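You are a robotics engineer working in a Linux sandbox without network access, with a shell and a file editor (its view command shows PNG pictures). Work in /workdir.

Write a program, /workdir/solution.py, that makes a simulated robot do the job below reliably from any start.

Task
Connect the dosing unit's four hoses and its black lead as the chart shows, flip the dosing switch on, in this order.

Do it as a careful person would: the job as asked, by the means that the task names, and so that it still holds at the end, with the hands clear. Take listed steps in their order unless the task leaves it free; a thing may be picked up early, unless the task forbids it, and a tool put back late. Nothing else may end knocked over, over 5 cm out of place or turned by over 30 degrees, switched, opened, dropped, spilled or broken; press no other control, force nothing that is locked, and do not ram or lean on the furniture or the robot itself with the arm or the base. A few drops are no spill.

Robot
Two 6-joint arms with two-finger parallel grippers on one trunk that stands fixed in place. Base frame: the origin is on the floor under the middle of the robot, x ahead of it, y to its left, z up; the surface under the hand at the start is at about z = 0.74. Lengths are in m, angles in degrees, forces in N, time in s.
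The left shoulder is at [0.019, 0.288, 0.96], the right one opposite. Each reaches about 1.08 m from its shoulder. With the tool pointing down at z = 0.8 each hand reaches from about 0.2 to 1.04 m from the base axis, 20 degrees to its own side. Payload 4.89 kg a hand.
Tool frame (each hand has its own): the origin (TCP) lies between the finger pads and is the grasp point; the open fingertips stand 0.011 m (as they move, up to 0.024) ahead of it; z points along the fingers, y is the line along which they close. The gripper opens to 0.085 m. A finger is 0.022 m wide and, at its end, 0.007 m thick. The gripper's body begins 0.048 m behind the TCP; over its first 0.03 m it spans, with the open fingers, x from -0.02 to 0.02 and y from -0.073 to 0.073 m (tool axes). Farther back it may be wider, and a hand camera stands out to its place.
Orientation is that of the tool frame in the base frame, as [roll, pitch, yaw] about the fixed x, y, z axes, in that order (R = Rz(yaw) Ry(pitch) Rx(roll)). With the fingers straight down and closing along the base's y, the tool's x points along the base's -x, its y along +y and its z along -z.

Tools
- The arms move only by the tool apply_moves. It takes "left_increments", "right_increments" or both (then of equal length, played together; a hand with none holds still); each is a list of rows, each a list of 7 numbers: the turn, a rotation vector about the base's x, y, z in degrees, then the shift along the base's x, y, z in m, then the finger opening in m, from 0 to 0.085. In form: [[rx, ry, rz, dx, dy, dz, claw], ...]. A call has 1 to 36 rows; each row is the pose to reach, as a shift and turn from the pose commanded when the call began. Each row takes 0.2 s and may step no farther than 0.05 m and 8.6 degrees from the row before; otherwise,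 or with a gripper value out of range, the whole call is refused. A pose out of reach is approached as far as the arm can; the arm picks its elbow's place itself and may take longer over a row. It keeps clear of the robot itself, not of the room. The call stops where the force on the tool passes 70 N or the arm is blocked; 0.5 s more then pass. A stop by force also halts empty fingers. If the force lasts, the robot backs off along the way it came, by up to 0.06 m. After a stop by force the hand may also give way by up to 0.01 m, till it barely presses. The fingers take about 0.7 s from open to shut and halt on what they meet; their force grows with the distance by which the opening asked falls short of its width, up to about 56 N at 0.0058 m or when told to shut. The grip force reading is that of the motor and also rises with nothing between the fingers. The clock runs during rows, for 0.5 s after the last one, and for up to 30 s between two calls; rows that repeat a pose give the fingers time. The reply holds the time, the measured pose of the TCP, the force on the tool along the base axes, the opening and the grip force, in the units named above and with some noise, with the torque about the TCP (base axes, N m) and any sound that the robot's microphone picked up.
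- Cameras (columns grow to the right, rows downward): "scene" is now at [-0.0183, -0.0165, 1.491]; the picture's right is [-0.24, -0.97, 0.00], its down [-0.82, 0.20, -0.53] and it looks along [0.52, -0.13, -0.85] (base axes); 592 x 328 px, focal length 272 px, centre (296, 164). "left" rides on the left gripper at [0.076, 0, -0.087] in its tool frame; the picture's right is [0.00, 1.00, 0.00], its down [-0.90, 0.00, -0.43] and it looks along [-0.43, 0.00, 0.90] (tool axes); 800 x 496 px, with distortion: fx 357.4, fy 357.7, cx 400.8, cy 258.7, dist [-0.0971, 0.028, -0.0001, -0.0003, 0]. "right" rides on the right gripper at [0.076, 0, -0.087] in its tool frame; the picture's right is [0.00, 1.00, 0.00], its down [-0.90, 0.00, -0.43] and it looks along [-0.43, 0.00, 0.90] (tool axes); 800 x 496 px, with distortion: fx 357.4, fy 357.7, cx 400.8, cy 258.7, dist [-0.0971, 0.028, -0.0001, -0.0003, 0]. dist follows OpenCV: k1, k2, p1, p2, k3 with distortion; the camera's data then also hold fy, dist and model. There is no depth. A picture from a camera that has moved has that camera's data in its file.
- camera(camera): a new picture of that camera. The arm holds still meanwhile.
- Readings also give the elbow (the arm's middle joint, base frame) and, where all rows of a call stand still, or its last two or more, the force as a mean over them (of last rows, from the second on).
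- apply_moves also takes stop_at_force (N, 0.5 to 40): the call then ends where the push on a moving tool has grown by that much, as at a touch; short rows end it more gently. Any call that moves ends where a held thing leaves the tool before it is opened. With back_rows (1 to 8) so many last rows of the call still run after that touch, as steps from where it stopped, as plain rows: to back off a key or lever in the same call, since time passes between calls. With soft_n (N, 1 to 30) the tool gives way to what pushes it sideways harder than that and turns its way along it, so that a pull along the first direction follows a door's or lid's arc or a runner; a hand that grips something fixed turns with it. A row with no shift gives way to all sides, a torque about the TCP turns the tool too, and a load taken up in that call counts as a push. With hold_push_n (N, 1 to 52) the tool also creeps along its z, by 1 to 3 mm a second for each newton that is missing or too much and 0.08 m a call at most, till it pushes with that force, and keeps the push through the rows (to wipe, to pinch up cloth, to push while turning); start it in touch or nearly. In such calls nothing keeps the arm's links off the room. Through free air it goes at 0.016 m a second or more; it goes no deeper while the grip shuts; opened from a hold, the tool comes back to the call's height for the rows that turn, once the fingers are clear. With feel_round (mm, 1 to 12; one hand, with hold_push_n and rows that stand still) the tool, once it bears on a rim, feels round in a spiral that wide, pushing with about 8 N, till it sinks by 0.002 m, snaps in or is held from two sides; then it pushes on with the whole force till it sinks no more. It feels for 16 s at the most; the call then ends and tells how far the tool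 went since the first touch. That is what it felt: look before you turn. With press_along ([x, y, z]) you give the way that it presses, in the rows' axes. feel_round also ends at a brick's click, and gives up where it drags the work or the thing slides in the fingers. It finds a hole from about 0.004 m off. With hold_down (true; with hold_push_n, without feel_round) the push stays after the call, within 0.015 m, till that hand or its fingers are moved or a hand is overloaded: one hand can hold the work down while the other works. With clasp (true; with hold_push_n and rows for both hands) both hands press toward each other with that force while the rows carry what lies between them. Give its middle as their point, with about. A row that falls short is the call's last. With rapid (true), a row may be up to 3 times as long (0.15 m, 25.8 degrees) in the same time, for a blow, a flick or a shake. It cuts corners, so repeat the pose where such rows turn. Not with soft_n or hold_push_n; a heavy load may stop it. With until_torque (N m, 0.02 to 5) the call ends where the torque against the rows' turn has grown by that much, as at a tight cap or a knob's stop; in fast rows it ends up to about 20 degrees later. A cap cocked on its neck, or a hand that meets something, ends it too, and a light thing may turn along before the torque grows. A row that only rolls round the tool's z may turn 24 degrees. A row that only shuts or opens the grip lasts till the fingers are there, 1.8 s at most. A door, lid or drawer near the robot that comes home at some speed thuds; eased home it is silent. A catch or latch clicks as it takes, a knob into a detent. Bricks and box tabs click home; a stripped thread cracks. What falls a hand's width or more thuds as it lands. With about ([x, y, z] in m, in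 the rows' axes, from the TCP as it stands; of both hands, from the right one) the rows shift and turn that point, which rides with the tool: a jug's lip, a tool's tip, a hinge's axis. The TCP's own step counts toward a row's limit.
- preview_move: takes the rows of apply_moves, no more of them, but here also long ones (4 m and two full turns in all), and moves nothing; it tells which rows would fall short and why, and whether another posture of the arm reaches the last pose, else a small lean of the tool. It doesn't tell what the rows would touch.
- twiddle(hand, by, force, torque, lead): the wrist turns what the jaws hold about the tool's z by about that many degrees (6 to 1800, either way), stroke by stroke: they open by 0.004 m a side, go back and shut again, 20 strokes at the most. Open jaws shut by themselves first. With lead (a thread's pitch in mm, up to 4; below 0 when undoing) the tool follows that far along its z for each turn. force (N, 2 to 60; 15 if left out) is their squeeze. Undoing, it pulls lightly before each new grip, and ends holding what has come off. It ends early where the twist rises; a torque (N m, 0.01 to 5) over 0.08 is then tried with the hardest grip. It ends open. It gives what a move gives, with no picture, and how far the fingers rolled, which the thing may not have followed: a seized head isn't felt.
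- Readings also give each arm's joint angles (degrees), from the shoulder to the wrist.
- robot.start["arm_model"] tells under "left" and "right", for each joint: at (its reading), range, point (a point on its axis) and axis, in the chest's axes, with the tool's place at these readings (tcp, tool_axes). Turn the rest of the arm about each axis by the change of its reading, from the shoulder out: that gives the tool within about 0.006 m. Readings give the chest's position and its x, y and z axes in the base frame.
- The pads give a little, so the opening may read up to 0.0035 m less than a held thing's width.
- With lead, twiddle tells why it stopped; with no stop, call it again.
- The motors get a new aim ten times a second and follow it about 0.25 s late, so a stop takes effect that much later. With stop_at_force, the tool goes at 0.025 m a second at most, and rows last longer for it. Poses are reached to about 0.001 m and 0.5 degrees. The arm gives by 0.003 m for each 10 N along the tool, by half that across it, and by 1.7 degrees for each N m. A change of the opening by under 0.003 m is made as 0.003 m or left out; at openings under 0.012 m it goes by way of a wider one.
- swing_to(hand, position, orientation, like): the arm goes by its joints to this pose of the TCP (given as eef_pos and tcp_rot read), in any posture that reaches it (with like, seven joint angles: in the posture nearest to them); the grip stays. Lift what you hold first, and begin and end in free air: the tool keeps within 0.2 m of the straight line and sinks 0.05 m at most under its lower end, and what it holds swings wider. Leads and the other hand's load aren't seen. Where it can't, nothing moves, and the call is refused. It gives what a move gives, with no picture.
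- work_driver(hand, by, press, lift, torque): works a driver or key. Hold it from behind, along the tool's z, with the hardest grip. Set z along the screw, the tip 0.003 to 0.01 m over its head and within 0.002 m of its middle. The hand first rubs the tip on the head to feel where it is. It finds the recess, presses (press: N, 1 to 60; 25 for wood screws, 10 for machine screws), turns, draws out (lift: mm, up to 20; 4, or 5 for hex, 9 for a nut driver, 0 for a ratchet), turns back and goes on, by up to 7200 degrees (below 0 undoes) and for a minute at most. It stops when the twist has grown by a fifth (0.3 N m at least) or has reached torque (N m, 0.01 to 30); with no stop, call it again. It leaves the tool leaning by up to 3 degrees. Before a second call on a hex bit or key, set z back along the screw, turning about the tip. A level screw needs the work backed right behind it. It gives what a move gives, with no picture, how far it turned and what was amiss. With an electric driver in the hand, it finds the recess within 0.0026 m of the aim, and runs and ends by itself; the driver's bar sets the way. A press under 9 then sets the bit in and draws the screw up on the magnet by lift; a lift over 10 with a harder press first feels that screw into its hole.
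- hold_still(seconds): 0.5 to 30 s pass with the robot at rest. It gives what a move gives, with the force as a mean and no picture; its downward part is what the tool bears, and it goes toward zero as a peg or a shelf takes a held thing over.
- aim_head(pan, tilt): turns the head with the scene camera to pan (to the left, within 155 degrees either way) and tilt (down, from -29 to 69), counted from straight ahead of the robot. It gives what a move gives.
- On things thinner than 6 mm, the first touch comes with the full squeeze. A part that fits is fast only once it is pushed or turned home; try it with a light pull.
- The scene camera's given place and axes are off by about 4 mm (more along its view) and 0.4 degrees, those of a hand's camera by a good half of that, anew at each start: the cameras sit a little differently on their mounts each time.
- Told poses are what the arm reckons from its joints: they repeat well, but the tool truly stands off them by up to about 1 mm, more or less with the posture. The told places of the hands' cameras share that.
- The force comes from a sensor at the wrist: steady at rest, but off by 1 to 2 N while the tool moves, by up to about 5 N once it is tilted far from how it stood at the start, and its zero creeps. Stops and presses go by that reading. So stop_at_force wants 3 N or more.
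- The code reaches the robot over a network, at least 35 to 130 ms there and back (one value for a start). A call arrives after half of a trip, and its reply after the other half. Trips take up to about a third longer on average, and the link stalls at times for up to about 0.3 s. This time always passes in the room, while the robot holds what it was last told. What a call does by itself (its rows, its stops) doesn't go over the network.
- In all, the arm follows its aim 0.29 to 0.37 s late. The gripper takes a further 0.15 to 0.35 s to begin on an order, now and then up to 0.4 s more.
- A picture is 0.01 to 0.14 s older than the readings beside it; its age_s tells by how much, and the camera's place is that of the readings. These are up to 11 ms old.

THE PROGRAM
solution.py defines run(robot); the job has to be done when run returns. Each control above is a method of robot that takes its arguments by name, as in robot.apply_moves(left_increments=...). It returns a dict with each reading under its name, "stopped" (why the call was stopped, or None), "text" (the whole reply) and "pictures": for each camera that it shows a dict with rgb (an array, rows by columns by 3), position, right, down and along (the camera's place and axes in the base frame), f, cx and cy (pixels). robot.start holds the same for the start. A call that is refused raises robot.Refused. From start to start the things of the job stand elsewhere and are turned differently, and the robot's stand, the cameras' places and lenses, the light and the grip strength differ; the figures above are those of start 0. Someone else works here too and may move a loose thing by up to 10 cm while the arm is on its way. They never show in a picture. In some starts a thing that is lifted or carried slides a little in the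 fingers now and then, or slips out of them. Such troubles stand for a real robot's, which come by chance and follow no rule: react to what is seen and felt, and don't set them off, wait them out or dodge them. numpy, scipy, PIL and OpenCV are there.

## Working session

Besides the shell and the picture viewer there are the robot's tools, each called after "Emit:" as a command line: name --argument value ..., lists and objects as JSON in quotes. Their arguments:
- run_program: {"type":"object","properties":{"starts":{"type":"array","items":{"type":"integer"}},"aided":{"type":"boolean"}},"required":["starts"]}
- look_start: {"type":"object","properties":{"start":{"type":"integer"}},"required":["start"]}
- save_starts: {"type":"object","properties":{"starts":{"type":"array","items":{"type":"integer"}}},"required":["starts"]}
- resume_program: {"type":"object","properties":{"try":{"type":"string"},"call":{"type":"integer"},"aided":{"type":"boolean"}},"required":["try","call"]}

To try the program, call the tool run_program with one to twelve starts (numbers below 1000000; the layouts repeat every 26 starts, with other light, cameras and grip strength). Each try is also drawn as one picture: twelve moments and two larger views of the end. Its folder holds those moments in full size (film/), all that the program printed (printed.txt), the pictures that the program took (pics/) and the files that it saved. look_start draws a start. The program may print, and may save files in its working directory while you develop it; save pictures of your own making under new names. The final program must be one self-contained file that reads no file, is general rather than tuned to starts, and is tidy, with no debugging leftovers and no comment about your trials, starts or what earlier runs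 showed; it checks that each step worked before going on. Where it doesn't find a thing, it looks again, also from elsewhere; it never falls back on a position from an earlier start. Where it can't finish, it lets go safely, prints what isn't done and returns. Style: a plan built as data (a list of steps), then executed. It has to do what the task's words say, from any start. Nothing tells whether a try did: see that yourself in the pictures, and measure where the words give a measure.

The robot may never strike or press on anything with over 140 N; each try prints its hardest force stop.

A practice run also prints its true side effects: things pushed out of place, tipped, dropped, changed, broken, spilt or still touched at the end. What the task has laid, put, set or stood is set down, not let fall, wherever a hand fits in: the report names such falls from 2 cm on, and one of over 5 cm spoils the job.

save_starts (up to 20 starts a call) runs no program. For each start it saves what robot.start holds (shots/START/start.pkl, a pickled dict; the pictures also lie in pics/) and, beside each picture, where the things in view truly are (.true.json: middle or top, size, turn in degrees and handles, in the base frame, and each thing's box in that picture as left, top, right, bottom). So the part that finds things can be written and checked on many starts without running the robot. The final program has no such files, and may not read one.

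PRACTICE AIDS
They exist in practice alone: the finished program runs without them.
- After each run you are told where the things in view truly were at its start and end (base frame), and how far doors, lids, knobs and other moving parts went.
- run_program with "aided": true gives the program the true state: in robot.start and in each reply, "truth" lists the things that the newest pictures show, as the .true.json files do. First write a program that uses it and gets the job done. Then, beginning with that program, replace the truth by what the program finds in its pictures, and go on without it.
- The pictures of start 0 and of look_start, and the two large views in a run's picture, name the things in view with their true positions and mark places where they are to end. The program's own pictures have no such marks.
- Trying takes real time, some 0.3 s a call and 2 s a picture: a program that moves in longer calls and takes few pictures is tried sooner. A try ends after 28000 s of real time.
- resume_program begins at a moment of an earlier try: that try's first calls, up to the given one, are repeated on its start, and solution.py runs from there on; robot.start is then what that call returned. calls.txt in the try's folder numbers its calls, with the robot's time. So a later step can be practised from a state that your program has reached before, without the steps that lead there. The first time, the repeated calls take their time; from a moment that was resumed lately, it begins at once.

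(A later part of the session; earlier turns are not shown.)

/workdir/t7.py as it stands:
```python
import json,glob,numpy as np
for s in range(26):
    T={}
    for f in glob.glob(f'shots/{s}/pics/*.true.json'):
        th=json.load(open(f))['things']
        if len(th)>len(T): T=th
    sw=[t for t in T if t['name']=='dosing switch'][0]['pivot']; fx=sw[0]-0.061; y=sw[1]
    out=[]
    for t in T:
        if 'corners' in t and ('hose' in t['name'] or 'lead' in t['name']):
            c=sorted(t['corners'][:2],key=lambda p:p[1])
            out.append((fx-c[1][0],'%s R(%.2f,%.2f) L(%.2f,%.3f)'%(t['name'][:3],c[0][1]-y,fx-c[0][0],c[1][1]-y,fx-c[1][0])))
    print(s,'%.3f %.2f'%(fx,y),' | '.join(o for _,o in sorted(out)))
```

```bash
cd /workdir; for s in 0 1 5 7 12 15; do echo == $s; grep -E "^(push|regrip|switch|CONNECTED|rake|socket|held)" runs/025_start$s/log.txt | cut -c1-210 | head -150 > v/push$s.txt; wc -l v/push$s.txt; done; cat v/push15.txt
```

```text
== 0
36 v/push0.txt
== 1
28 v/push1.txt
== 5
49 v/push5.txt
== 7
27 v/push7.txt
== 12
61 v/push12.txt
== 15
82 v/push15.txt
rake red [0.4916 0.0515 0.74  ] 0.78
raked down [0.     0.     0.0001]
socket right injector WASH [-0.     -0.0006  0.    ] 0.6250463128089905
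held right [ 0.3269 -0.2991  0.    ] [-0.0008 -0.1946 -0.    ] 0.5599425435066223
socket left detergent OUT [0.0002 0.0004 0.    ] 0.613808274269104
held left [1.5645 0.7096 0.    ] [-0.0393  1.9471  0.0001] 0.4847995340824127
push right red -5.6:-0 -2.1:-0 0.2:-0 2.0:4 2.8:11 3.8:15 [] [ 0.4805 -0.305   0.7847]
push right red -5.6:-0 -3.1:-0 -0.3:2 -0.2:10 -0.2:19 [] [ 0.4765 -0.3052  0.7881]
push right red -5.8:-0 -3.0:0 -0.4:2 -0.4:13 -0.5:16 [] [ 0.4763 -0.3054  0.7807]
push right red -6.1:-0 -3.3:0 -0.5:3 -0.5:10 -0.5:19 [] [ 0.4762 -0.3045  0.7912]
push right red -6.1:-0 -3.2:-0 -0.5:1 -0.5:10 -0.4:18 [] [ 0.4763 -0.3055  0.7767]
socket right injector WASH [ 0.0001 -0.0001  0.    ] 0.5977450609207153
held right [1.1491 0.18   0.    ] [-0.0024 -0.6569 -0.    ] 0.5333513021469116
socket left detergent OUT [0.0001 0.0004 0.    ] 0.6193994283676147
held left [-0.0493  0.556   0.    ] [-0.0464  2.0404  0.0002] 0.545818030834198
push right red -5.9:-0 -2.9:-0 -0.3:-0 1.7:4 2.1:11 3.8:14 [] [ 0.4805 -0.3048  0.785 ]
push right red -6.3:-0 -3.3:0 -0.7:2 -0.7:13 -1.0:15 [] [ 0.4757 -0.3046  0.7882]
push right red -6.1:-0 -3.4:0 -0.7:3 -0.7:10 -0.8:19 [] [ 0.476  -0.3049  0.7814]
push right red -6.2:-0 -3.2:0 -0.8:4 -0.8:13 -0.8:16 [] [ 0.4759 -0.305   0.7916]
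push right red -6.1:-0 -3.2:-0 -0.8:3 -0.8:10 -0.7:18 [] [ 0.476  -0.3046  0.7766]
socket right injector WASH [0.0002 0.     0.    ] 0.6121952533721924
held right [0.6487 0.4772 0.    ] [ 0.     -0.0337  0.    ] 0.5633419156074524
socket left detergent OUT [-0.      0.0005  0.    ] 0.6161259412765503
held left [-1.0304  0.4923  0.    ] [-0.0675  2.6818 -0.    ] 0.5039578676223755
push right red -6.1:-0 -3.0:0 0.6:0 1.9:6 2.4:12 3.7:12 6.4:8 7.4:16 [] [ 0.4842 -0.305   0.7846]
push left red -6.6:-0 -3.4:0 -0.9:2 -0.1:7 3.2:9 4.8:12 5.4:14 [] [ 0.4821 -0.0533  0.7847]
push left red 5.4:14 6.7:20 8.0:22(5) 10.7:23(10) ['heard: snap'] [ 0.4874 -0.0532  0.7846]
push right red 7.4:1 7.5:9 7.5:17 8.0:24 9.3:30(5) 10.2:30(10) 11.2:34(15) 14.7:27(20) ['heard: snap'] [ 0.4914 -0.3046  0.7838]
CONNECTED injector WASH True
socket right injector RINSE [-0.0009 -0.0012  0.    ] 0.708630383014679
held right [-0.5444  0.2227  0.    ] [-0.0056 -0.7556 -0.    ] 0.6076140999794006
socket left rinse aid OUT [0.0003 0.0007 0.    ] 0.72956782579422
held left [1.6432 0.3522 0.    ] [0.     0.0131 0.    ] 0.4530271887779236
push right blue -7.0:-0 -3.8:-0 -0.7:0 1.5:3 2.4:8 3.9:14 [] [ 0.4806 -0.3603  0.7846]
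push right blue -7.2:-0 -4.2:0 -1.1:0 -0.3:7 -0.3:15 [] [ 0.4764 -0.3601  0.7881]
push right blue -6.2:-0 -3.7:0 -0.6:0 -0.2:9 -0.2:15 [] [ 0.4765 -0.36    0.7811]
push right blue -6.8:-0 -3.6:0 -0.5:1 -0.2:9 -0.2:15 [] [ 0.4765 -0.36    0.7913]
push right blue -7.3:-0 -3.8:0 -1.1:0 -0.1:6 -0.1:14 -0.2:17 [] [ 0.4766 -0.3612  0.777 ]
socket right injector RINSE [-0.0008 -0.0014  0.    ] 0.704373300075531
held right [0.1593 0.0584 0.    ] [-0.0015 -0.3984  0.    ] 0.5675254464149475
socket left rinse aid OUT [-0.0003  0.0009  0.    ] 0.7286351919174194
held left [0.117  0.5758 0.    ] [-0.0152  1.3838 -0.    ] 0.46734288334846497
push right blue -6.6:-0 -3.3:0 -0.5:0 1.9:3 2.4:11 3.9:12 7.2:10 7.4:14 [] [ 0.4841 -0.3598  0.7842]
push left blue -5.6:-0 -2.5:-0 -1.0:2 0.8:6 3.8:6 4.6:11 5.4:15 [] [ 0.4821 -0.1584  0.7851]
push left blue 5.4:15 7.1:18 10.4:17(5) ['heard: snap'] [ 0.4871 -0.1585  0.7851]
push right blue 7.4:1 7.3:10 7.4:18 8.6:24(5) 9.2:32(10) 9.8:32(15) 10.0:37(20) 10.3:36(25) 11.1:34(20) 12.0:31(15) 12.7:35(10) 12.9:35(5) 14.3:29 14.5:37 [] [ 0.4913 -0.3598  0.7838]
regrip [-0.0043 -0.0007  0.    ] 0.3860325813293457
push right blue -18.4:1 -18.1:9 -17.9:18 -17.9:26(5) -16.3:28(10) ['heard: snap'] [ 0.4604 -0.3596  0.7799]
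CONNECTED injector RINSE True
socket right rinse aid IN [0.0001 0.0006 0.    ] 0.785929799079895
held right [0.1822 0.6036 0.    ] [-0.052   2.4804 -0.    ] 0.507807731628418
socket left rinse aid pack OUT [ 0.0004 -0.0002  0.    ] 0.7500603199005127
held left [3.1422 1.1874 0.    ] [-0.0271  1.7219 -0.0001] 0.49160853028297424
push right blue -6.4:-0 -3.3:0 -0.0:-0 2.3:3 3.2:7 7.0:7 7.7:13 7.9:17 [] [ 0.4846 -0.1093  0.7837]
push left blue -6.0:-0 -2.9:-0 -2.1:5 0.6:4 2.1:9 4.9:10 5.7:14 [] [0.4824 0.0936 0.7814]
push left blue 5.7:14 6.5:23 6.9:31(5) 7.6:32(10) 8.2:33(15) 9.9:33(20) 10.5:35(25) 12.3:34(20) 14.1:28(15) ['heard: snap'] [0.4908 0.0923 0.7826]
push right blue 7.8:0 7.8:9 7.9:18 9.2:25(5) 9.7:28(10) 11.3:32(15) 13.5:31(20) ['heard: snap'] [ 0.4902 -0.1095  0.784 ]
CONNECTED rinse aid IN True
socket right detergent IN [-0.0003  0.0005  0.    ] 0.8724186420440674
held right [-1.1108 -0.1377  0.    ] [-0.015  -1.1591  0.0001] 0.5530367493629456
socket left detergent pack OUT [0.0002 0.0002 0.    ] 0.7685455679893494
held left [1.4409 0.6942 0.    ] [-0.0487  1.8998 -0.0001] 0.5380266904830933
push right red -6.5:-0 -3.6:0 -0.5:0 1.2:3 3.1:6 6.1:7 7.1:12 8.2:16 [] [ 0.485  -0.0043  0.7852]
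push left red -6.4:-0 -3.2:0 -1.3:3 -0.6:10 1.8:12 4.6:10 5.1:15 [] [0.4818 0.1955 0.7845]
push left red 5.1:15 6.2:21 7.6:24(5) 10.5:24(10) ['heard: snap'] [0.4872 0.1954 0.7843]
push right red 8.4:1 7.9:9 8.2:16 10.7:17 12.7:21 ['heard: snap'] [ 0.4895 -0.0043  0.7848]
CONNECTED detergent IN True
socket right injector PROBE [-0.001  -0.0016  0.    ] 0.9970405101776123
held right [-3.7228  0.759   0.    ] [-0.0001  0.092  -0.    ] 0.4906468987464905
socket left unit PROBE [-0.0001 -0.0002  0.    ] 0.9996993541717529
held left [0.1269 0.0557 0.    ] [-0.0131  1.2035  0.    ] 0.4019157886505127
push right black -6.9:-0 -3.8:0 -1.4:3 1.5:3 4.8:1 7.6:1 9.9:5 12.7:4 15.1:6 17.0:12 17.7:14 [] [ 0.4785 -0.4153  0.7843]
push left black -6.4:-0 -3.6:-0 -0.6:-0 2.7:1 5.1:2 7.2:5 9.5:5 12.4:6 13.6:9 15.0:14 15.0:17 [] [ 0.4758 -0.2139  0.7836]
push left black 15.0:17 20.1:13(5) 23.0:12(5) 25.5:14(5) ['heard: snap'] [ 0.4862 -0.2142  0.7842]
push right black 17.8:5 17.8:11 20.8:12 23.3:12 27.0:12 ['heard: snap'] [ 0.4877 -0.4156  0.7851]
CONNECTED injector PROBE True
switch [-0.0003 -0.0006 -0.093 ] 0.21428571428571427 0.864427
switch [-0.0007 -0.0013 -0.093 ] 82.0 0.67186004
switch [-0.001  -0.0005 -0.093 ] 81.0 0.6847939
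switch [-0.001 -0.001 -0.093] 81.0 0.6912833
switch [-0.001 -0.001 -0.093] 81.75 0.67957157
switch [-0.001  -0.0007 -0.093 ] 82.0 0.6826214
```

```bash
cd /workdir && grep -E "^(map|pinch|find_end|CONNECTED|TROUBLE|rake)" runs/025_start7/log.txt | cut -c1-330 | sed -n 14,75p
```

```text
pinch black behind 0.000 tilt 0 cost 0.00 [0.3017 0.1264 0.7485]
find_end black [0.3066 0.1263 0.7485] [ 0.0049 -0.0001  0.    ] 87 0.85
map 6 [('red', [([0.272, 0.696], -89), ([0.264, 1.16], 90)]), ('red', [([0.517, 0.696], -91), ([0.528, 1.16], 90)]), ('blue', [([0.394, 0.695], -91), ([0.396, 1.159], 91)]), ('blue', [([0.452, 0.696], -91), ([0.462, 1.16], 91)]), ('black', [([0.327, 0.699], -92), ([0.33, 1.159], 91)])]
pinch red behind 0.000 tilt 0 cost 0.00 [0.2716 0.6957 0.7485]
find_end red [0.2778 0.6967 0.7485] [0.0063 0.001  0.    ] -89 0.86
map 7 [('red', [([0.516, 0.695], -91), ([0.528, 1.159], 90)]), ('red', [([0.279, 0.015], -91), ([0.362, 0.468], 76)]), ('blue', [([0.394, 0.695], -91), ([0.396, 1.158], 91)]), ('blue', [([0.452, 0.696], -91), ([0.461, 1.159], 90)]), ('black', [([0.336, 0.661], -93), ([0.33, 1.123], 94)])]
pinch red behind 0.000 tilt 0 cost 0.00 [0.3616 0.4679 0.7485]
find_end red [0.3667 0.4685 0.7485] [0.0051 0.0006 0.    ] 75 0.89
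map 8 [('red', [([0.265, 0.696], -91), ([0.265, 1.159], 90)]), ('red', [([0.517, 0.696], -91), ([0.528, 1.159], 89)]), ('blue', [([0.452, 0.696], -91), ([0.462, 1.16], 90)]), ('blue', [([0.395, 0.695], -91), ([0.397, 1.159], 91)]), ('black', [([0.336, 0.662], -93), ([0.33, 1.123], 94)])]
pinch red behind 0.000 tilt 0 cost 0.00 [0.5167 0.6958 0.7485]
find_end red [0.5238 0.6976 0.7485] [0.0071 0.0017 0.    ] -91 0.89
map 9 [('red', [([0.265, 0.696], -90), ([0.265, 1.16], 91)]), ('red', [([0.28, 0.013], -96), ([0.407, 0.456], 68)]), ('blue', [([0.394, 0.695], -91), ([0.396, 1.159], 91)]), ('blue', [([0.452, 0.696], -91), ([0.462, 1.16], 91)]), ('black', [([0.336, 0.662], -93), ([0.33, 1.123], 95)])]
find_end red [0.2809 0.0176 0.7485] [0.0009 0.0043 0.    ] -94 0.69
find_end red [0.4108 0.4552 0.7485] [ 0.0042 -0.001   0.    ] 68 0.86
CONNECTED injector WASH True
map 10 [('red', [([0.265, 0.696], -90), ([0.264, 1.16], 91)]), ('blue', [([0.394, 0.695], -91), ([0.396, 1.159], 91)]), ('blue', [([0.452, 0.696], -90), ([0.461, 1.16], 90)]), ('black', [([0.336, 0.661], -93), ([0.33, 1.123], 94)])]
pinch blue behind 0.000 tilt 0 cost 0.00 [0.3942 0.6946 0.7485]
find_end blue [0.4009 0.6966 0.7485] [0.0066 0.002  0.    ] -91 0.85
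map 11 [('red', [([0.265, 0.696], -90), ([0.264, 1.159], 90)]), ('blue', [([0.452, 0.696], -91), ([0.461, 1.16], 90)]), ('blue', [([0.279, 0.013], -90), ([0.379, 0.463], 73)]), ('black', [([0.336, 0.662], -93), ([0.33, 1.123], 95)])]
find_end blue [0.2805 0.0173 0.7485] [0.0018 0.0042 0.    ] -91 0.64
find_end blue [0.3831 0.4616 0.7485] [ 0.0044 -0.0014  0.    ] 72 0.84
CONNECTED injector RINSE True
map 12 [('red', [([0.265, 0.696], -91), ([0.264, 1.16], 91)]), ('blue', [([0.452, 0.695], -90), ([0.461, 1.16], 90)]), ('black', [([0.336, 0.661], -93), ([0.33, 1.123], 94)])]
pinch blue behind 0.000 tilt 0 cost 0.00 [0.4522 0.6955 0.7485]
find_end blue [0.4592 0.6979 0.7485] [0.007  0.0024 0.    ] -91 0.87
map 13 [('red', [([0.265, 0.696], -90), ([0.264, 1.16], 91)]), ('blue', [([0.279, 0.013], -92), ([0.389, 0.461], 72)]), ('black', [([0.336, 0.662], -93), ([0.33, 1.123], 94)])]
find_end blue [0.2806 0.0179 0.7485] [0.0018 0.0046 0.    ] -92 0.63
find_end blue [0.3942 0.4611 0.7485] [ 0.0047 -0.0004  0.    ] 71 0.85
TROUBLE the right end does not find its socket 2.6] | right_elbow: [0.1799, -0.235, 1.3231] | left joints allow a turn about the tool's z of: [240.0, -100.0] | right joints allow a turn about the tool's z of: [30.0, -310.0] | chest position: [0.0, -0.0001, 0.96] | chest axes: [[1.0, 0.0, 0.0], [0.0, 1.0, 0.0], [0.0, 0.0, 1.0]] |
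map 14 [('red', [([0.265, 0.696], -90), ([0.265, 1.159], 90)]), ('blue', [([0.28, 0.01], -87), ([0.417, 0.434], 52)]), ('black', [([0.336, 0.662], -93), ([0.33, 1.123], 95)])]
pinch blue behind 0.000 tilt 0 cost 0.00 [0.4171 0.4338 0.7485]
find_end blue [0.421  0.4338 0.7485] [0.0039 0.     0.    ] 52 0.91
map 15 [('red', [([0.265, 0.696], -90), ([0.264, 1.16], 91)]), ('blue', [([0.506, 0.694], -92), ([0.527, 1.158], 90)]), ('black', [([0.336, 0.662], -93), ([0.33, 1.123], 94)])]
pinch blue behind 0.042 tilt 0 cost 0.10 [0.5101 0.7357 0.743 ]
map 16 [('red', [([0.265, 0.696], -90), ([0.265, 1.159], 90)]), ('blue', [([0.28, 0.015], -92), ([0.389, 0.464], 70)]), ('black', [([0.336, 0.662], -93), ([0.33, 1.123], 94)])]
pinch blue behind 0.042 tilt 0 cost 0.10 [0.3751 0.4251 0.743 ]
map 17 [('red', [([0.265, 0.697], -90), ([0.264, 1.159], 91)]), ('blue', [([0.503, 0.697], -92), ([0.528, 1.16], 89)]), ('black', [([0.336, 0.662], -93), ([0.33, 1.122], 94)])]
pinch blue behind 0.000 tilt 0 cost 0.00 [0.5032 0.6973 0.7485]
find_end blue [0.5102 0.6988 0.7485] [0.007  0.0016 0.    ] -92 0.87
map 18 [('red', [([0.265, 0.697], -90), ([0.264, 1.159], 91)]), ('blue', [([0.279, 0.013], -93), ([0.397, 0.458], 70)]), ('black', [([0.336, 0.662], -93), ([0.33, 1.122], 94)])]
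pinch blue behind 0.054 tilt 0 cost 0.13 [0.379 0.408 0.743]
map 19 [('red', [([0.266, 0.696], -90), ([0.265, 1.159], 90)]), ('blue', [([0.525, 0.699], -91), ([0.529, 1.161], 90)]), ('black', [([0.336, 0.662], -94), ([0.33, 1.123], 95)])]
pinch blue behind 0.042 tilt 0 cost 0.10 [0.5268 0.7373 0.743 ]
map 20 [('red', [([0.265, 0.696], -91), ([0.264, 1.16], 91)]), ('blue', [([0.278, 0.017], -93), ([0.392, 0.463], 70)]), ('black', [([0.336, 0.661], -93), ([0.33, 1.123], 94)])]
pinch blue behind 0.078 tilt 0 cost 0.19 [0.3644 0.3913 0.743 ]
map 21 [('red', [([0.265, 0.696], -90), ([0.265, 1.16], 90)]), ('blue', [([0.524, 0.699], -90), ([0.527, 1.161], 92)]), ('black', [([0.336, 0.662], -93), ([0.33, 1.123], 94)])]
pinch blue behind 0.054 tilt 0 cost 0.13 [0.5249 0.7523 0.743 ]
map 22 [('red', [([0.265, 0.696], -90), ([0.265, 1.159], 90)]), ('blue', [([0.276, 0.015], -92), ([0.336, 0.474], 80)]), ('black', [([0.336, 0.662], -93), ([0.331, 1.122], 94)])]
TROUBLE a hose lies where the hand cannot take it  [-0.0672, -0.3191, 1.3531] | left joints allow a turn about the tool's z of: [110.0, -230.0] | right joints allow a turn about the tool's z of: [210.0, -130.0] | chest position: [0.0, -0.0001, 0.96] | chest axes: [[1.0, 0.0001, 0.0001], [-0.0001, 1.0, 0.0], [-0.0001, 0.0, 1.0]] 
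map 23 [('red', [([0.265, 0.695], -90), ([0.264, 1.16], 91)]), ('blue', [([0.276, 0.015], -91), ([0.336, 0.474], 81)]), ('black', [([0.336, 0.662], -93), ([0.33, 1.123], 94)])]
TROUBLE a hose lies where the hand cannot take it .9] | right_elbow: [-0.0659, -0.32, 1.3528] | left joints allow a turn about the tool's z of: [210.0, -130.0] | right joints allow a turn about the tool's z of: [210.0, -140.0] | chest position: [0.0, -0.0002, 0.96] | chest axes: [[1.0, 0.0, 0.0], [0.0, 1.0, 0.0], [0.0, 0.0, 1.0]
map 24 [('red', [([0.266, 0.696], -90), ([0.265, 1.16], 91)]), ('blue', [([0.276, 0.015], -92), ([0.337, 0.474], 80)]), ('black', [([0.337, 0.662], -93), ([0.33, 1.123], 95)])]
TROUBLE a hose lies where the hand cannot take it 36.0] | right_elbow: [-0.0649, -0.3209, 1.3541] | left joints allow a turn about the tool's z of: [110.0, -230.0] | right joints allow a turn about the tool's z of: [210.0, -140.0] | chest position: [0.0, 0.0, 0.96] | chest axes: [[1.0, 0.0, 0.0], [0.0, 1.0, 0.0], [0.0, 0.0, 1.0]
map 25 [('red', [([0.265, 0.696], -90), ([0.264, 1.16], 91)]), ('blue', [([0.276, 0.015], -89), ([0.336, 0.474], 81)]), ('black', [([0.336, 0.662], -93), ([0.33, 1.123], 95)])]
TROUBLE a hose lies where the hand cannot take it 7] | right_elbow: [-0.065, -0.3221, 1.3539] | left joints allow a turn about the tool's z of: [210.0, -130.0] | right joints allow a turn about the tool's z of: [210.0, -140.0] | chest position: [0.0, -0.0002, 0.96] | chest axes: [[1.0, 0.0, 0.0], [0.0, 1.0, 0.0], [0.0, 0.0, 1.0]
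map 26 [('red', [([0.265, 0.696], -90), ([0.264, 1.16], 91)]), ('blue', [([0.276, 0.015], -89), ([0.337, 0.474], 81)]), ('black', [([0.336, 0.662], -93), ([0.33, 1.123], 94)])]
TROUBLE a hose lies where the hand cannot take it right_elbow: [-0.0661, -0.3211, 1.354] | left joints allow a turn about the tool's z of: [110.0, -230.0] | right joints allow a turn about the tool's z of: [210.0, -140.0] | chest position: [0.0, 0.0, 0.96] | chest axes: [[1.0, 0.0, 0.0], [0.0, 1.0, -0.0001], [0.0, 0.0001, 1.0]] 
map 27 [('red', [([0.265, 0.696], -90), ([0.264, 1.16], 90)]), ('blue', [([0.277, 0.014], -87), ([0.336, 0.474], 80)]), ('black', [([0.336, 0.662], -93), ([0.33, 1.123], 95)])]
TROUBLE a hose lies where the hand cannot take it : [-0.066, -0.3202, 1.3531] | left joints allow a turn about the tool's z of: [210.0, -140.0] | right joints allow a turn about the tool's z of: [210.0, -140.0] | chest position: [0.0, -0.0002, 0.96] | chest axes: [[1.0, -0.0001, 0.0], [0.0001, 1.0, 0.0001], [0.0, -0.0001, 1.0]] 
map 28 [('red', [([0.265, 0.695], -90), ([0.264, 1.16], 91)]), ('blue', [([0.275, 0.015], -92), ([0.337, 0.474], 81)]), ('black', [([0.336, 0.662], -93), ([0.33, 1.122], 94)])]
TROUBLE a hose lies where the hand cannot take it  -35.4] | right_elbow: [-0.067, -0.3201, 1.353] | left joints allow a turn about the tool's z of: [110.0, -230.0] | right joints allow a turn about the tool's z of: [210.0, -140.0] | chest position: [0.0, 0.0, 0.96] | chest axes: [[1.0, 0.0, 0.0], [0.0, 1.0, 0.0], [0.0, 0.0, 1.0]
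```

```bash
cd /workdir && cat v/push*.txt | grep "^push" | awk '$4 ~ /^-[5-7]/' | sed -E 's/ \[ ?0\.[0-9]+ +-?0\.[0-9]+ +/ z/' | cut -c6-120 | awk '{o=$1" "$2; for(i=5;i<=NF;i++) o=o" "$i; print o}' | grep -v "z0.7[79]" | sort | head -90; grep -A8 -m1 -B3 "TROUBLE" runs/025_start5/log.txt | cut -c1-200
```

```text
left black -0.6:-0 2.7:1 5.1:2 7.2:5 9.5:5 12.4:6 13.6:9 15.0:14 15.0:17 [] z0.7836]
left blue -0.1:-0 1.9:4 2.7:10 3.4:13 6.6:10 7.0:17 [] z0.7847]
left blue -1.0:2 0.8:6 3.8:6 4.6:11 5.4:15 [] z0.7851]
left blue -1.4:3 -0.8:11 3.0:6 3.9:12 4.5:17 [] z0.7846]
left blue -1.6:0 -0.3:5 1.8:10 4.6:7 5.5:14 5.9:16 [] z0.7831]
left blue -1.7:2 -0.9:8 3.2:6 4.2:10 5.3:15 [] z0.7847]
left blue -1.8:2 0.3:8 3.1:7 4.8:10 5.5:17 [] z0.7844]
left blue -2.1:5 0.6:4 2.1:9 4.9:10 5.7:14 [] z0.7814]
left blue -58.6:11 -56.6:14 -55.3:19 -51.5:15(5) -47.2:13(5) -43.6:11(5) -40.6:11(5) -37.7:10(5) -3
left blue 0.4:-0 2.6:1 3.7:7 6.0:7 7.9:12 8.4:16 [] z0.7846]
left blue 0.7:0 3.1:2 4.8:7 7.9:7 9.8:10 10.6:14 [] z0.7845]
left red -0.4:0 2.3:1 3.2:7 5.7:9 8.0:11 8.5:15 [] z0.7843]
left red -0.9:2 -0.1:7 3.2:9 4.8:12 5.4:14 [] z0.7847]
left red -1.3:3 -0.6:10 1.8:12 4.6:10 5.1:15 [] z0.7845]
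left red -1.7:1 -0.5:7 1.4:11 4.4:8 5.4:15 [] z0.7843]
left red -1.8:3 -0.5:8 2.7:8 3.3:13 3.7:16 [] z0.784 ]
left red -2.4:1 -1.4:7 -0.0:12 3.3:10 3.8:13 4.3:16 [] z0.7843]
left red 0.0:-0 2.4:1 3.3:7 5.1:10 7.8:10 8.5:16 [] z0.7825]
left red 0.9:0 2.4:4 3.2:10 5.5:11 8.4:9 9.4:17 [] z0.7838]
right black -1.4:3 1.5:3 4.8:1 7.6:1 9.9:5 12.7:4 15.1:6 17.0:12 17.7:14 [] z0.7843]
right blue -0.0:-0 2.3:3 3.2:7 7.0:7 7.7:13 7.9:17 [] z0.7837]
right blue -0.1:-0 2.5:3 3.4:9 5.8:8 8.1:14 8.2:16 [] z0.7841]
right blue -0.3:0 2.1:3 2.6:11 4.1:14 4.2:15 [] z0.7817]
right blue -0.5:0 1.9:3 2.4:11 3.9:12 7.2:10 7.4:14 [] z0.7842]
right blue -0.6:0 -0.2:9 -0.2:15 [] z0.7811]
right blue -0.6:1 -0.6:9 -0.3:18 [] z0.7867]
right blue -0.7:0 1.5:3 2.4:8 3.9:14 [] z0.7846]
right blue -1.0:2 0.1:7 1.2:13 3.0:12 5.0:12 5.1:18 [] z0.7826]
right blue -1.1:-0 0.7:4 3.3:7 4.8:11 5.4:14 6.1:16 [] z0.785 ]
right blue -1.1:-1 2.4:-1 3.9:5 5.6:9 8.5:9 9.6:15 [] z0.7838]
right blue -1.1:0 -0.3:7 -0.3:15 [] z0.7881]
right blue -1.1:2 -0.3:9 1.1:15 [] z0.7847]
right blue -3.2:10 -3.3:15 [] z0.7877]
right blue -3.4:8 -3.4:17 [] z0.7812]
right blue 0.1:-0 2.7:2 3.3:10 5.4:12 7.9:11 8.0:14 [] z0.7839]
right blue 0.1:0 2.0:4 2.6:12 3.9:12 4.0:15 [] z0.7837]
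right blue 0.5:0 2.0:4 2.4:11 4.1:13 6.7:10 6.9:17 [] z0.784 ]
right blue 0.6:-0 1.4:7 2.9:12 3.5:15 [] z0.7846]
right blue 0.8:-0 2.4:3 3.5:10 4.9:12 6.5:12 8.4:14 8.5:18 [] z0.7827]
right red -0.0:0 2.8:2 3.6:9 4.8:12 8.1:10 8.3:15 [] z0.7847]
right red -0.2:-0 2.6:-0 3.7:8 4.7:13 7.9:10 8.3:14 [] z0.7842]
right red -0.3:-0 1.7:4 2.1:11 3.8:14 [] z0.785 ]
right red -0.3:2 -0.2:10 -0.2:19 [] z0.7881]
right red -0.4:2 -0.4:13 -0.5:16 [] z0.7807]
right red -0.5:0 1.2:3 3.1:6 6.1:7 7.1:12 8.2:16 [] z0.7852]
right red -0.7:2 -0.7:13 -1.0:15 [] z0.7882]
right red -0.7:3 -0.7:10 -0.8:19 [] z0.7814]
right red -0.9:-0 -0.2:7 1.0:11 3.7:9 4.9:17 [] z0.784 ]
right red -1.2:2 -0.6:7 1.6:12 4.0:9 4.7:14 [] z0.7848]
right red 0.1:1 2.8:1 3.8:7 5.9:8 8.1:10 8.6:15 [] z0.7841]
right red 0.2:-0 2.0:4 2.8:11 3.8:15 [] z0.7847]
right red 0.2:-1 1.8:5 2.4:11 3.6:14 7.0:9 7.4:16 [] z0.785 ]
right red 0.6:0 1.9:6 2.4:12 3.7:12 6.4:8 7.4:16 [] z0.7846]
right red 0.6:0 2.6:3 3.1:9 4.6:13 6.8:10 7.9:12 8.5:18 [] z0.7847]
right red 0.8:1 1.5:6 3.3:10 6.3:8 7.2:14 [] z0.7848]
#90 t235.7 rt302 l [0.585, 1.1602, 0.7653] [-179.9, 0.4, -89.9] F[0.2, 0.5, 0.2] w0.0168
#91 t237.0 rt303 l [0.585, 1.1602, 0.7653] [-179.9, 0.4, -89.9] F[0.2, 0.5, 0.4] w0.0301
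#92 t238.7 rt305 l [0.5836, 1.1593, 0.913] [-179.8, 0.5, -89.9] F[-0.4, 0.4, 0.6] w0.0301 r [0.4001, -0.5005, 1.0302] [-179.9, 0.3, 180.0] F[0.0, -0.8, 0.4] w0.0851
TROUBLE the left hand did not get where it was sent ow: [-0.068, -0.319, 1.3529] | left joints allow a turn about the tool's z of: [200.0, -140.0] | right joints allow a turn about the tool's z of: [2
#93 t239.8 rt306 l [0.5825, 1.1577, 0.9239] [-179.8, 0.9, -89.9] F[0.5, 0.0, 0.2] w0.0301 r [0.4002, -0.5002, 1.0303] [-179.9, 0.3, 180.0] F[0.3, -0.5, -0.3] w0.0851
TROUBLE the left hand did not get where it was sent ow: [-0.068, -0.319, 1.3529] | left joints allow a turn about the tool's z of: [200.0, -140.0] | right joints allow a turn about the tool's z of: [2
#94 t240.8 rt306 l [0.582, 1.1566, 0.9334] [-179.7, 1.1, -89.9] F[0.3, 0.5, 0.1] w0.0301 r [0.4001, -0.5004, 1.0302] [-179.9, 0.3, 180.0] F[0.4, -0.3, -0.1] w0.0851
TROUBLE the left hand did not get where it was sent ght_elbow: [-0.068, -0.319, 1.3529] | left joints allow a turn about the tool's z of: [200.0, -140.0] | right joints allow a turn about the tool's z
#95 t241.7 rt307 l [0.581, 1.1555, 0.9429] [-179.6, 1.3, -89.9] F[0.5, 0.0, -0.4] w0.0301 r [0.4001, -0.5004, 1.0302] [-179.9, 0.3, 180.0] F[0.3, -0.3, -0.3] w0.0851
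TROUBLE the left hand did not get where it was sent ght_elbow: [-0.068, -0.319, 1.3529] | left joints allow a turn about the tool's z of: [200.0, -140.0] | right joints allow a turn about the tool's z
#96 t246.0 rt311 l [0.5109, 0.9778, 1.0503] [-179.9, -12.1, 180.0] F[0.3, 0.7, -0.4] w0.0301 r [0.3997, -0.5004, 1.0294] [-179.9, -0.2, -180.0] F[-0.1, -0.7, -0.1] w0.0851
#97 camera left
```

```bash
cd /workdir && cat v/push*.txt | grep -E "^(push|regrip)" | awk '$4 !~ /^-[5-7]/' | sed -E 's/ \[ ?0\.[0-9]+ +-?0\.[0-9]+ +0.*//' | cut -c6-200; python3 t7.py | cut -d' ' -f1-3 | tr '\n' ';'
```

```text
left red 8.5:16 9.2:22 10.1:27(5) 10.4:33(10) 10.9:33(15) 13.1:31(20) 14.9:32(25) ['heard: snap']
right red 8.3:-1 8.3:8 8.6:16 9.5:21 10.6:27(5) 14.5:23(10) ['heard: snap']
left blue 7.0:17 7.5:23 8.3:28(5) 9.3:33(10) 9.9:33(15) 12.9:27(20) ['heard: snap']
right blue 9.7:4 9.7:13 9.9:19 11.3:24(5) 14.1:26(10) 15.7:28(15) ['heard: snap']
left blue 10.6:14 11.8:19 15.4:17(5) ['heard: snap']
right blue 8.1:0 8.2:9 8.2:16 8.7:24 10.1:27(5) 13.2:26(10) ['heard: snap']
left red 9.4:17 10.3:20(5) 10.6:27(10) 14.1:25(15) ['heard: snap']
right red 8.6:4 8.6:12 8.6:21 9.8:27(5) 10.5:32(10) 13.3:27(15) ['heard: snap']
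left red 3.7:16 4.6:22 8.7:18(5) ['heard: snap']
right red 7.1:0 7.2:9 7.5:16 8.2:22 12.7:18(5) ['heard: snap']
left blue 4.5:17 5.1:22(5) 7.1:23(10) 10.2:24(15) ['heard: snap']
right blue 6.9:4 6.9:12 7.4:20 8.4:23(5) 9.2:29(10) 9.8:33(15) 10.7:34(20) 13.0:31(25) 14.4:33(20) ['heard: snap']
right blue -4.9:-0 -2.3:0 -0.0:3 1.5:7 2.7:13 3.3:13 6.2:10 6.8:16 []
left blue 5.5:17 6.6:21(5) 10.5:18(10) ['heard: snap']
right blue 6.8:1 6.8:10 6.9:19 7.7:23(5) 8.2:30(10) 8.8:34(15) 10.5:27(20) 13.5:29(25) ['heard: snap']
left red -4.1:-0 -0.8:0 2.4:0 4.4:3 4.9:8 6.7:11 7.2:14 []
left red -3.8:-0 -0.8:0 2.4:1 2.7:8 2.9:14 []
left red -3.7:-0 -0.4:-0 2.6:1 2.6:6 2.6:14 []
left red -4.1:-0 -1.0:-0 2.2:-0 2.6:5 2.5:14 2.6:17 []
left red -3.7:-0 -1.0:-0 1.8:-0 2.4:6 2.5:14 2.5:17 []
left red -4.8:-0 -1.1:0 1.3:0 3.9:1 4.5:7 5.4:14 6.7:13 9.3:10 10.0:15 []
left red 10.0:15 10.5:20 11.6:27(5) 12.2:33(10) 14.7:28(15) 17.1:30(20) ['heard: snap']
right red 7.2:0 7.3:10 7.4:18 8.2:24(5) 8.7:30(10) 9.4:35(15) 9.9:35(20) 10.0:34(25) 10.6:35(20) 12.7:30(15) 14.5:32(10) ['heard: snap']
left blue -4.7:-0 -1.8:0 1.8:1 4.4:1 5.0:9 6.4:12 9.4:9 10.4:14 []
left blue 10.4:14 10.9:22 11.6:26(5) 12.8:30(10) 13.1:35(15) 13.6:35(20) 14.0:35(25) 14.0:34(20) 15.1:32(15) 15.6:35(10) 16.5:35(5) 17.9:31 ['heard: snap']
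right blue 7.9:1 7.9:8 8.0:18 9.1:23(5) 10.0:29(10) 10.7:33(15) 11.2:36(20) 13.8:28(25) 16.4:29(20) ['heard: snap']
left blue -16.2:-0 -12.9:0 -9.8:-0 -8.0:3 -6.9:9 -4.3:8 -0.4:6 3.5:3 4.7:8 4.7:17 []
left blue 4.7:17 4.8:25 6.3:29(5) 6.3:35(10) 6.9:35(15) 7.0:36(20) 12.7:22(25) 12.9:26(25) 13.2:35(20) 13.9:32(15) 15.4:35(10) 16.1:32(5) 17.5:34 []
p [-0.0043  0.0001  0.    ] 0.4007902443408966
left blue -13.8:-1 -13.6:9 -11.7:11 -10.7:15 -10.4:23 -10.0:31(5) -9.6:36(10) -8.8:41(15) -8.5:50(20) -8.7:60(25) -8.4:57(20) -8.3:56(15) -8.2:58(10) -8.1:55(5) -7.9:61 []
p [-0.0245 -0.0016  0.    ] 0.15044830739498138
right blue 8.5:5 8.4:11 8.8:18 9.5:25(5) 10.0:30(10) 10.1:38(15) 10.6:35(20) 11.2:33(25) 11.7:33(20) 12.5:35(15) 13.0:34(10) 13.3:38(5) 14.1:34 []
p [-0.0028 -0.0007  0.    ] 0.38609829545021057
right blue -16.9:-0 -17.0:8 -16.9:18 -16.7:24(5) -15.3:29(10) -13.4:31(15) ['heard: snap']
left red -4.3:-0 -1.1:-0 1.8:-0 4.9:-1 5.8:5 7.8:8 10.7:8 12.3:13 12.4:17 []
left red 12.4:17 13.8:20 15.4:23(5) 18.5:24(10) ['heard: snap']
right red 8.6:4 8.7:13 9.5:20 11.0:23(5) 13.8:25(10) ['heard: snap']
left red 5.4:14 6.7:20 8.0:22(5) 10.7:23(10) ['heard: snap']
right red 7.4:1 7.5:9 7.5:17 8.0:24 9.3:30(5) 10.2:30(10) 11.2:34(15) 14.7:27(20) ['heard: snap']
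left blue 5.4:15 7.1:18 10.4:17(5) ['heard: snap']
right blue 7.4:1 7.3:10 7.4:18 8.6:24(5) 9.2:32(10) 9.8:32(15) 10.0:37(20) 10.3:36(25) 11.1:34(20) 12.0:31(15) 12.7:35(10) 12.9:35(5) 14.3:29 14.5:37 []
p [-0.0043 -0.0007  0.    ] 0.3860325813293457
right blue -18.4:1 -18.1:9 -17.9:18 -17.9:26(5) -16.3:28(10) ['heard: snap']
left blue 5.7:14 6.5:23 6.9:31(5) 7.6:32(10) 8.2:33(15) 9.9:33(20) 10.5:35(25) 12.3:34(20) 14.1:28(15) ['heard: snap']
right blue 7.8:0 7.8:9 7.9:18 9.2:25(5) 9.7:28(10) 11.3:32(15) 13.5:31(20) ['heard: snap']
left red 5.1:15 6.2:21 7.6:24(5) 10.5:24(10) ['heard: snap']
right red 8.4:1 7.9:9 8.2:16 10.7:17 12.7:21 ['heard: snap']
left black 15.0:17 20.1:13(5) 23.0:12(5) 25.5:14(5) ['heard: snap']
right black 17.8:5 17.8:11 20.8:12 23.3:12 27.0:12 ['heard: snap']
left red 4.3:16 4.8:23 5.6:29(5) 6.5:33(10) 7.0:34(15) 7.6:35(20) 9.4:33(25) 11.3:27(20) ['heard: snap']
right red 4.9:5 4.9:14 5.4:19 6.2:27(5) 7.2:32(10) 7.7:35(15) 10.0:29(20) 12.5:30(25) ['heard: snap']
left blue 5.3:15 8.1:14 10.0:16 ['heard: snap']
right blue 6.1:0 6.1:10 6.3:17 7.9:18(5) 11.0:20(10) ['heard: snap']
left blue 5.9:16 6.8:21 7.6:27(5) 8.3:33(10) 11.4:29(15) ['heard: snap']
right blue 5.1:0 5.1:7 5.2:14 5.8:22 6.3:29(5) 7.0:34(10) 7.1:34(15) 7.6:35(20) 8.2:34(25) 8.6:34(20) 8.8:36(15) 9.4:35(10) 9.6:36(5) 10.1:37 []
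p [-0.0025 -0.0008  0.    ] 0.3568054735660553
right blue -18.9:-1 -18.8:8 -18.9:16 -18.9:22 -19.0:31(5) -18.2:37(10) -16.2:39(15) -13.4:39(20) -10.4:37(25) -8.3:42(25) ['heard: snap']
left red 5.4:15 6.1:21 7.4:25(5) 7.9:30(10) 11.2:28(15) ['heard: snap']
right red 4.7:3 4.7:10 5.3:18 6.3:24(5) 6.9:28(10) 8.0:33(15) 11.8:25(20) ['heard: snap']
right red -4.1:-0 -0.9:0 1.4:1 3.2:4 4.4:8 7.9:8 8.6:14 9.1:16 []
left red 8.5:15 9.7:21 10.6:27(5) 12.4:29(10) 14.7:29(15) ['heard: snap']
right red 8.9:0 9.0:9 9.3:17 10.4:22(5) 14.3:19(10) ['heard: snap']
right blue -4.3:-0 -1.2:-0 0.9:-0 2.4:6 3.6:10 6.6:8 7.7:15 []
left blue 8.4:16 9.5:22 10.5:24(5) 12.6:26(10) 14.5:31(15) ['heard: snap']
right blue 7.6:4 7.6:12 8.1:20 9.0:26(5) 9.7:33(10) 12.9:26(15) ['heard: snap']
right blue -4.7:-0 -1.8:1 1.6:1 2.0:8 3.4:13 4.2:14 []
right blue -4.4:-0 -1.1:0 -0.8:6 -0.8:16 []
right blue -4.3:-0 -1.0:-0 -0.7:8 -0.7:15 []
right blue -4.2:-0 -1.0:0 -0.8:7 -0.8:15 []
right blue -4.8:-0 -1.5:0 -0.6:6 -0.7:15 []
0 0.504 -0.16;1 0.504 -0.11;2 0.504 -0.11;3 0.504 -0.11;4 0.504 -0.11;5 0.554 -0.06;6 0.504 -0.11;7 0.504 -0.11;8 0.604 -0.11;9 0.554 -0.06;10 0.504 -0.11;11 0.504 -0.06;12 0.554 -0.16;13 0.554 -0.21;14 0.554 -0.16;15 0.504 -0.21;16 0.504 -0.16;17 0.604 -0.11;18 0.604 -0.06;19 0.554 -0.11;20 0.504 -0.11;21 0.504 -0.11;22 0.504 -0.11;23 0.554 -0.16;24 0.554 -0.06;25 0.554 -0.11;
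```

```bash
cd /workdir && grep -n -E "socket left rinse aid pack|CONNECTED|^pack" runs/025_start12/log.txt | cut -c1-120; awk '/socket left rinse aid pack/{c++} c==2' runs/025_start12/log.txt | sed -n '18,115p' | cut -c1-175 | sed -E 's/ rt[0-9]+//'
```

```text
10:pack detergent pack OUT [0.0016 0.0005 0.    ] 0.7150412797927856
11:pack rinse aid pack OUT [-0.0098 -0.0014  0.    ] 0.657602846622467
320:CONNECTED injector WASH True
537:CONNECTED injector RINSE True
676:pack detergent pack OUT [ 0.0002 -0.      0.    ] 0.7201167345046997
677:pack rinse aid pack OUT [ 0.     -0.0001  0.    ] 0.6552462577819824
694:socket left rinse aid pack OUT [-0.0003  0.0003  0.    ] 0.7854317426681519
823:CONNECTED rinse aid IN True
1407:pack detergent pack OUT [-0.0001 -0.0002  0.    ] 0.7207150459289551
1408:pack rinse aid pack OUT [ 0.0117 -0.0005  0.    ] 0.4271387457847595
1467:CONNECTED detergent IN True
```

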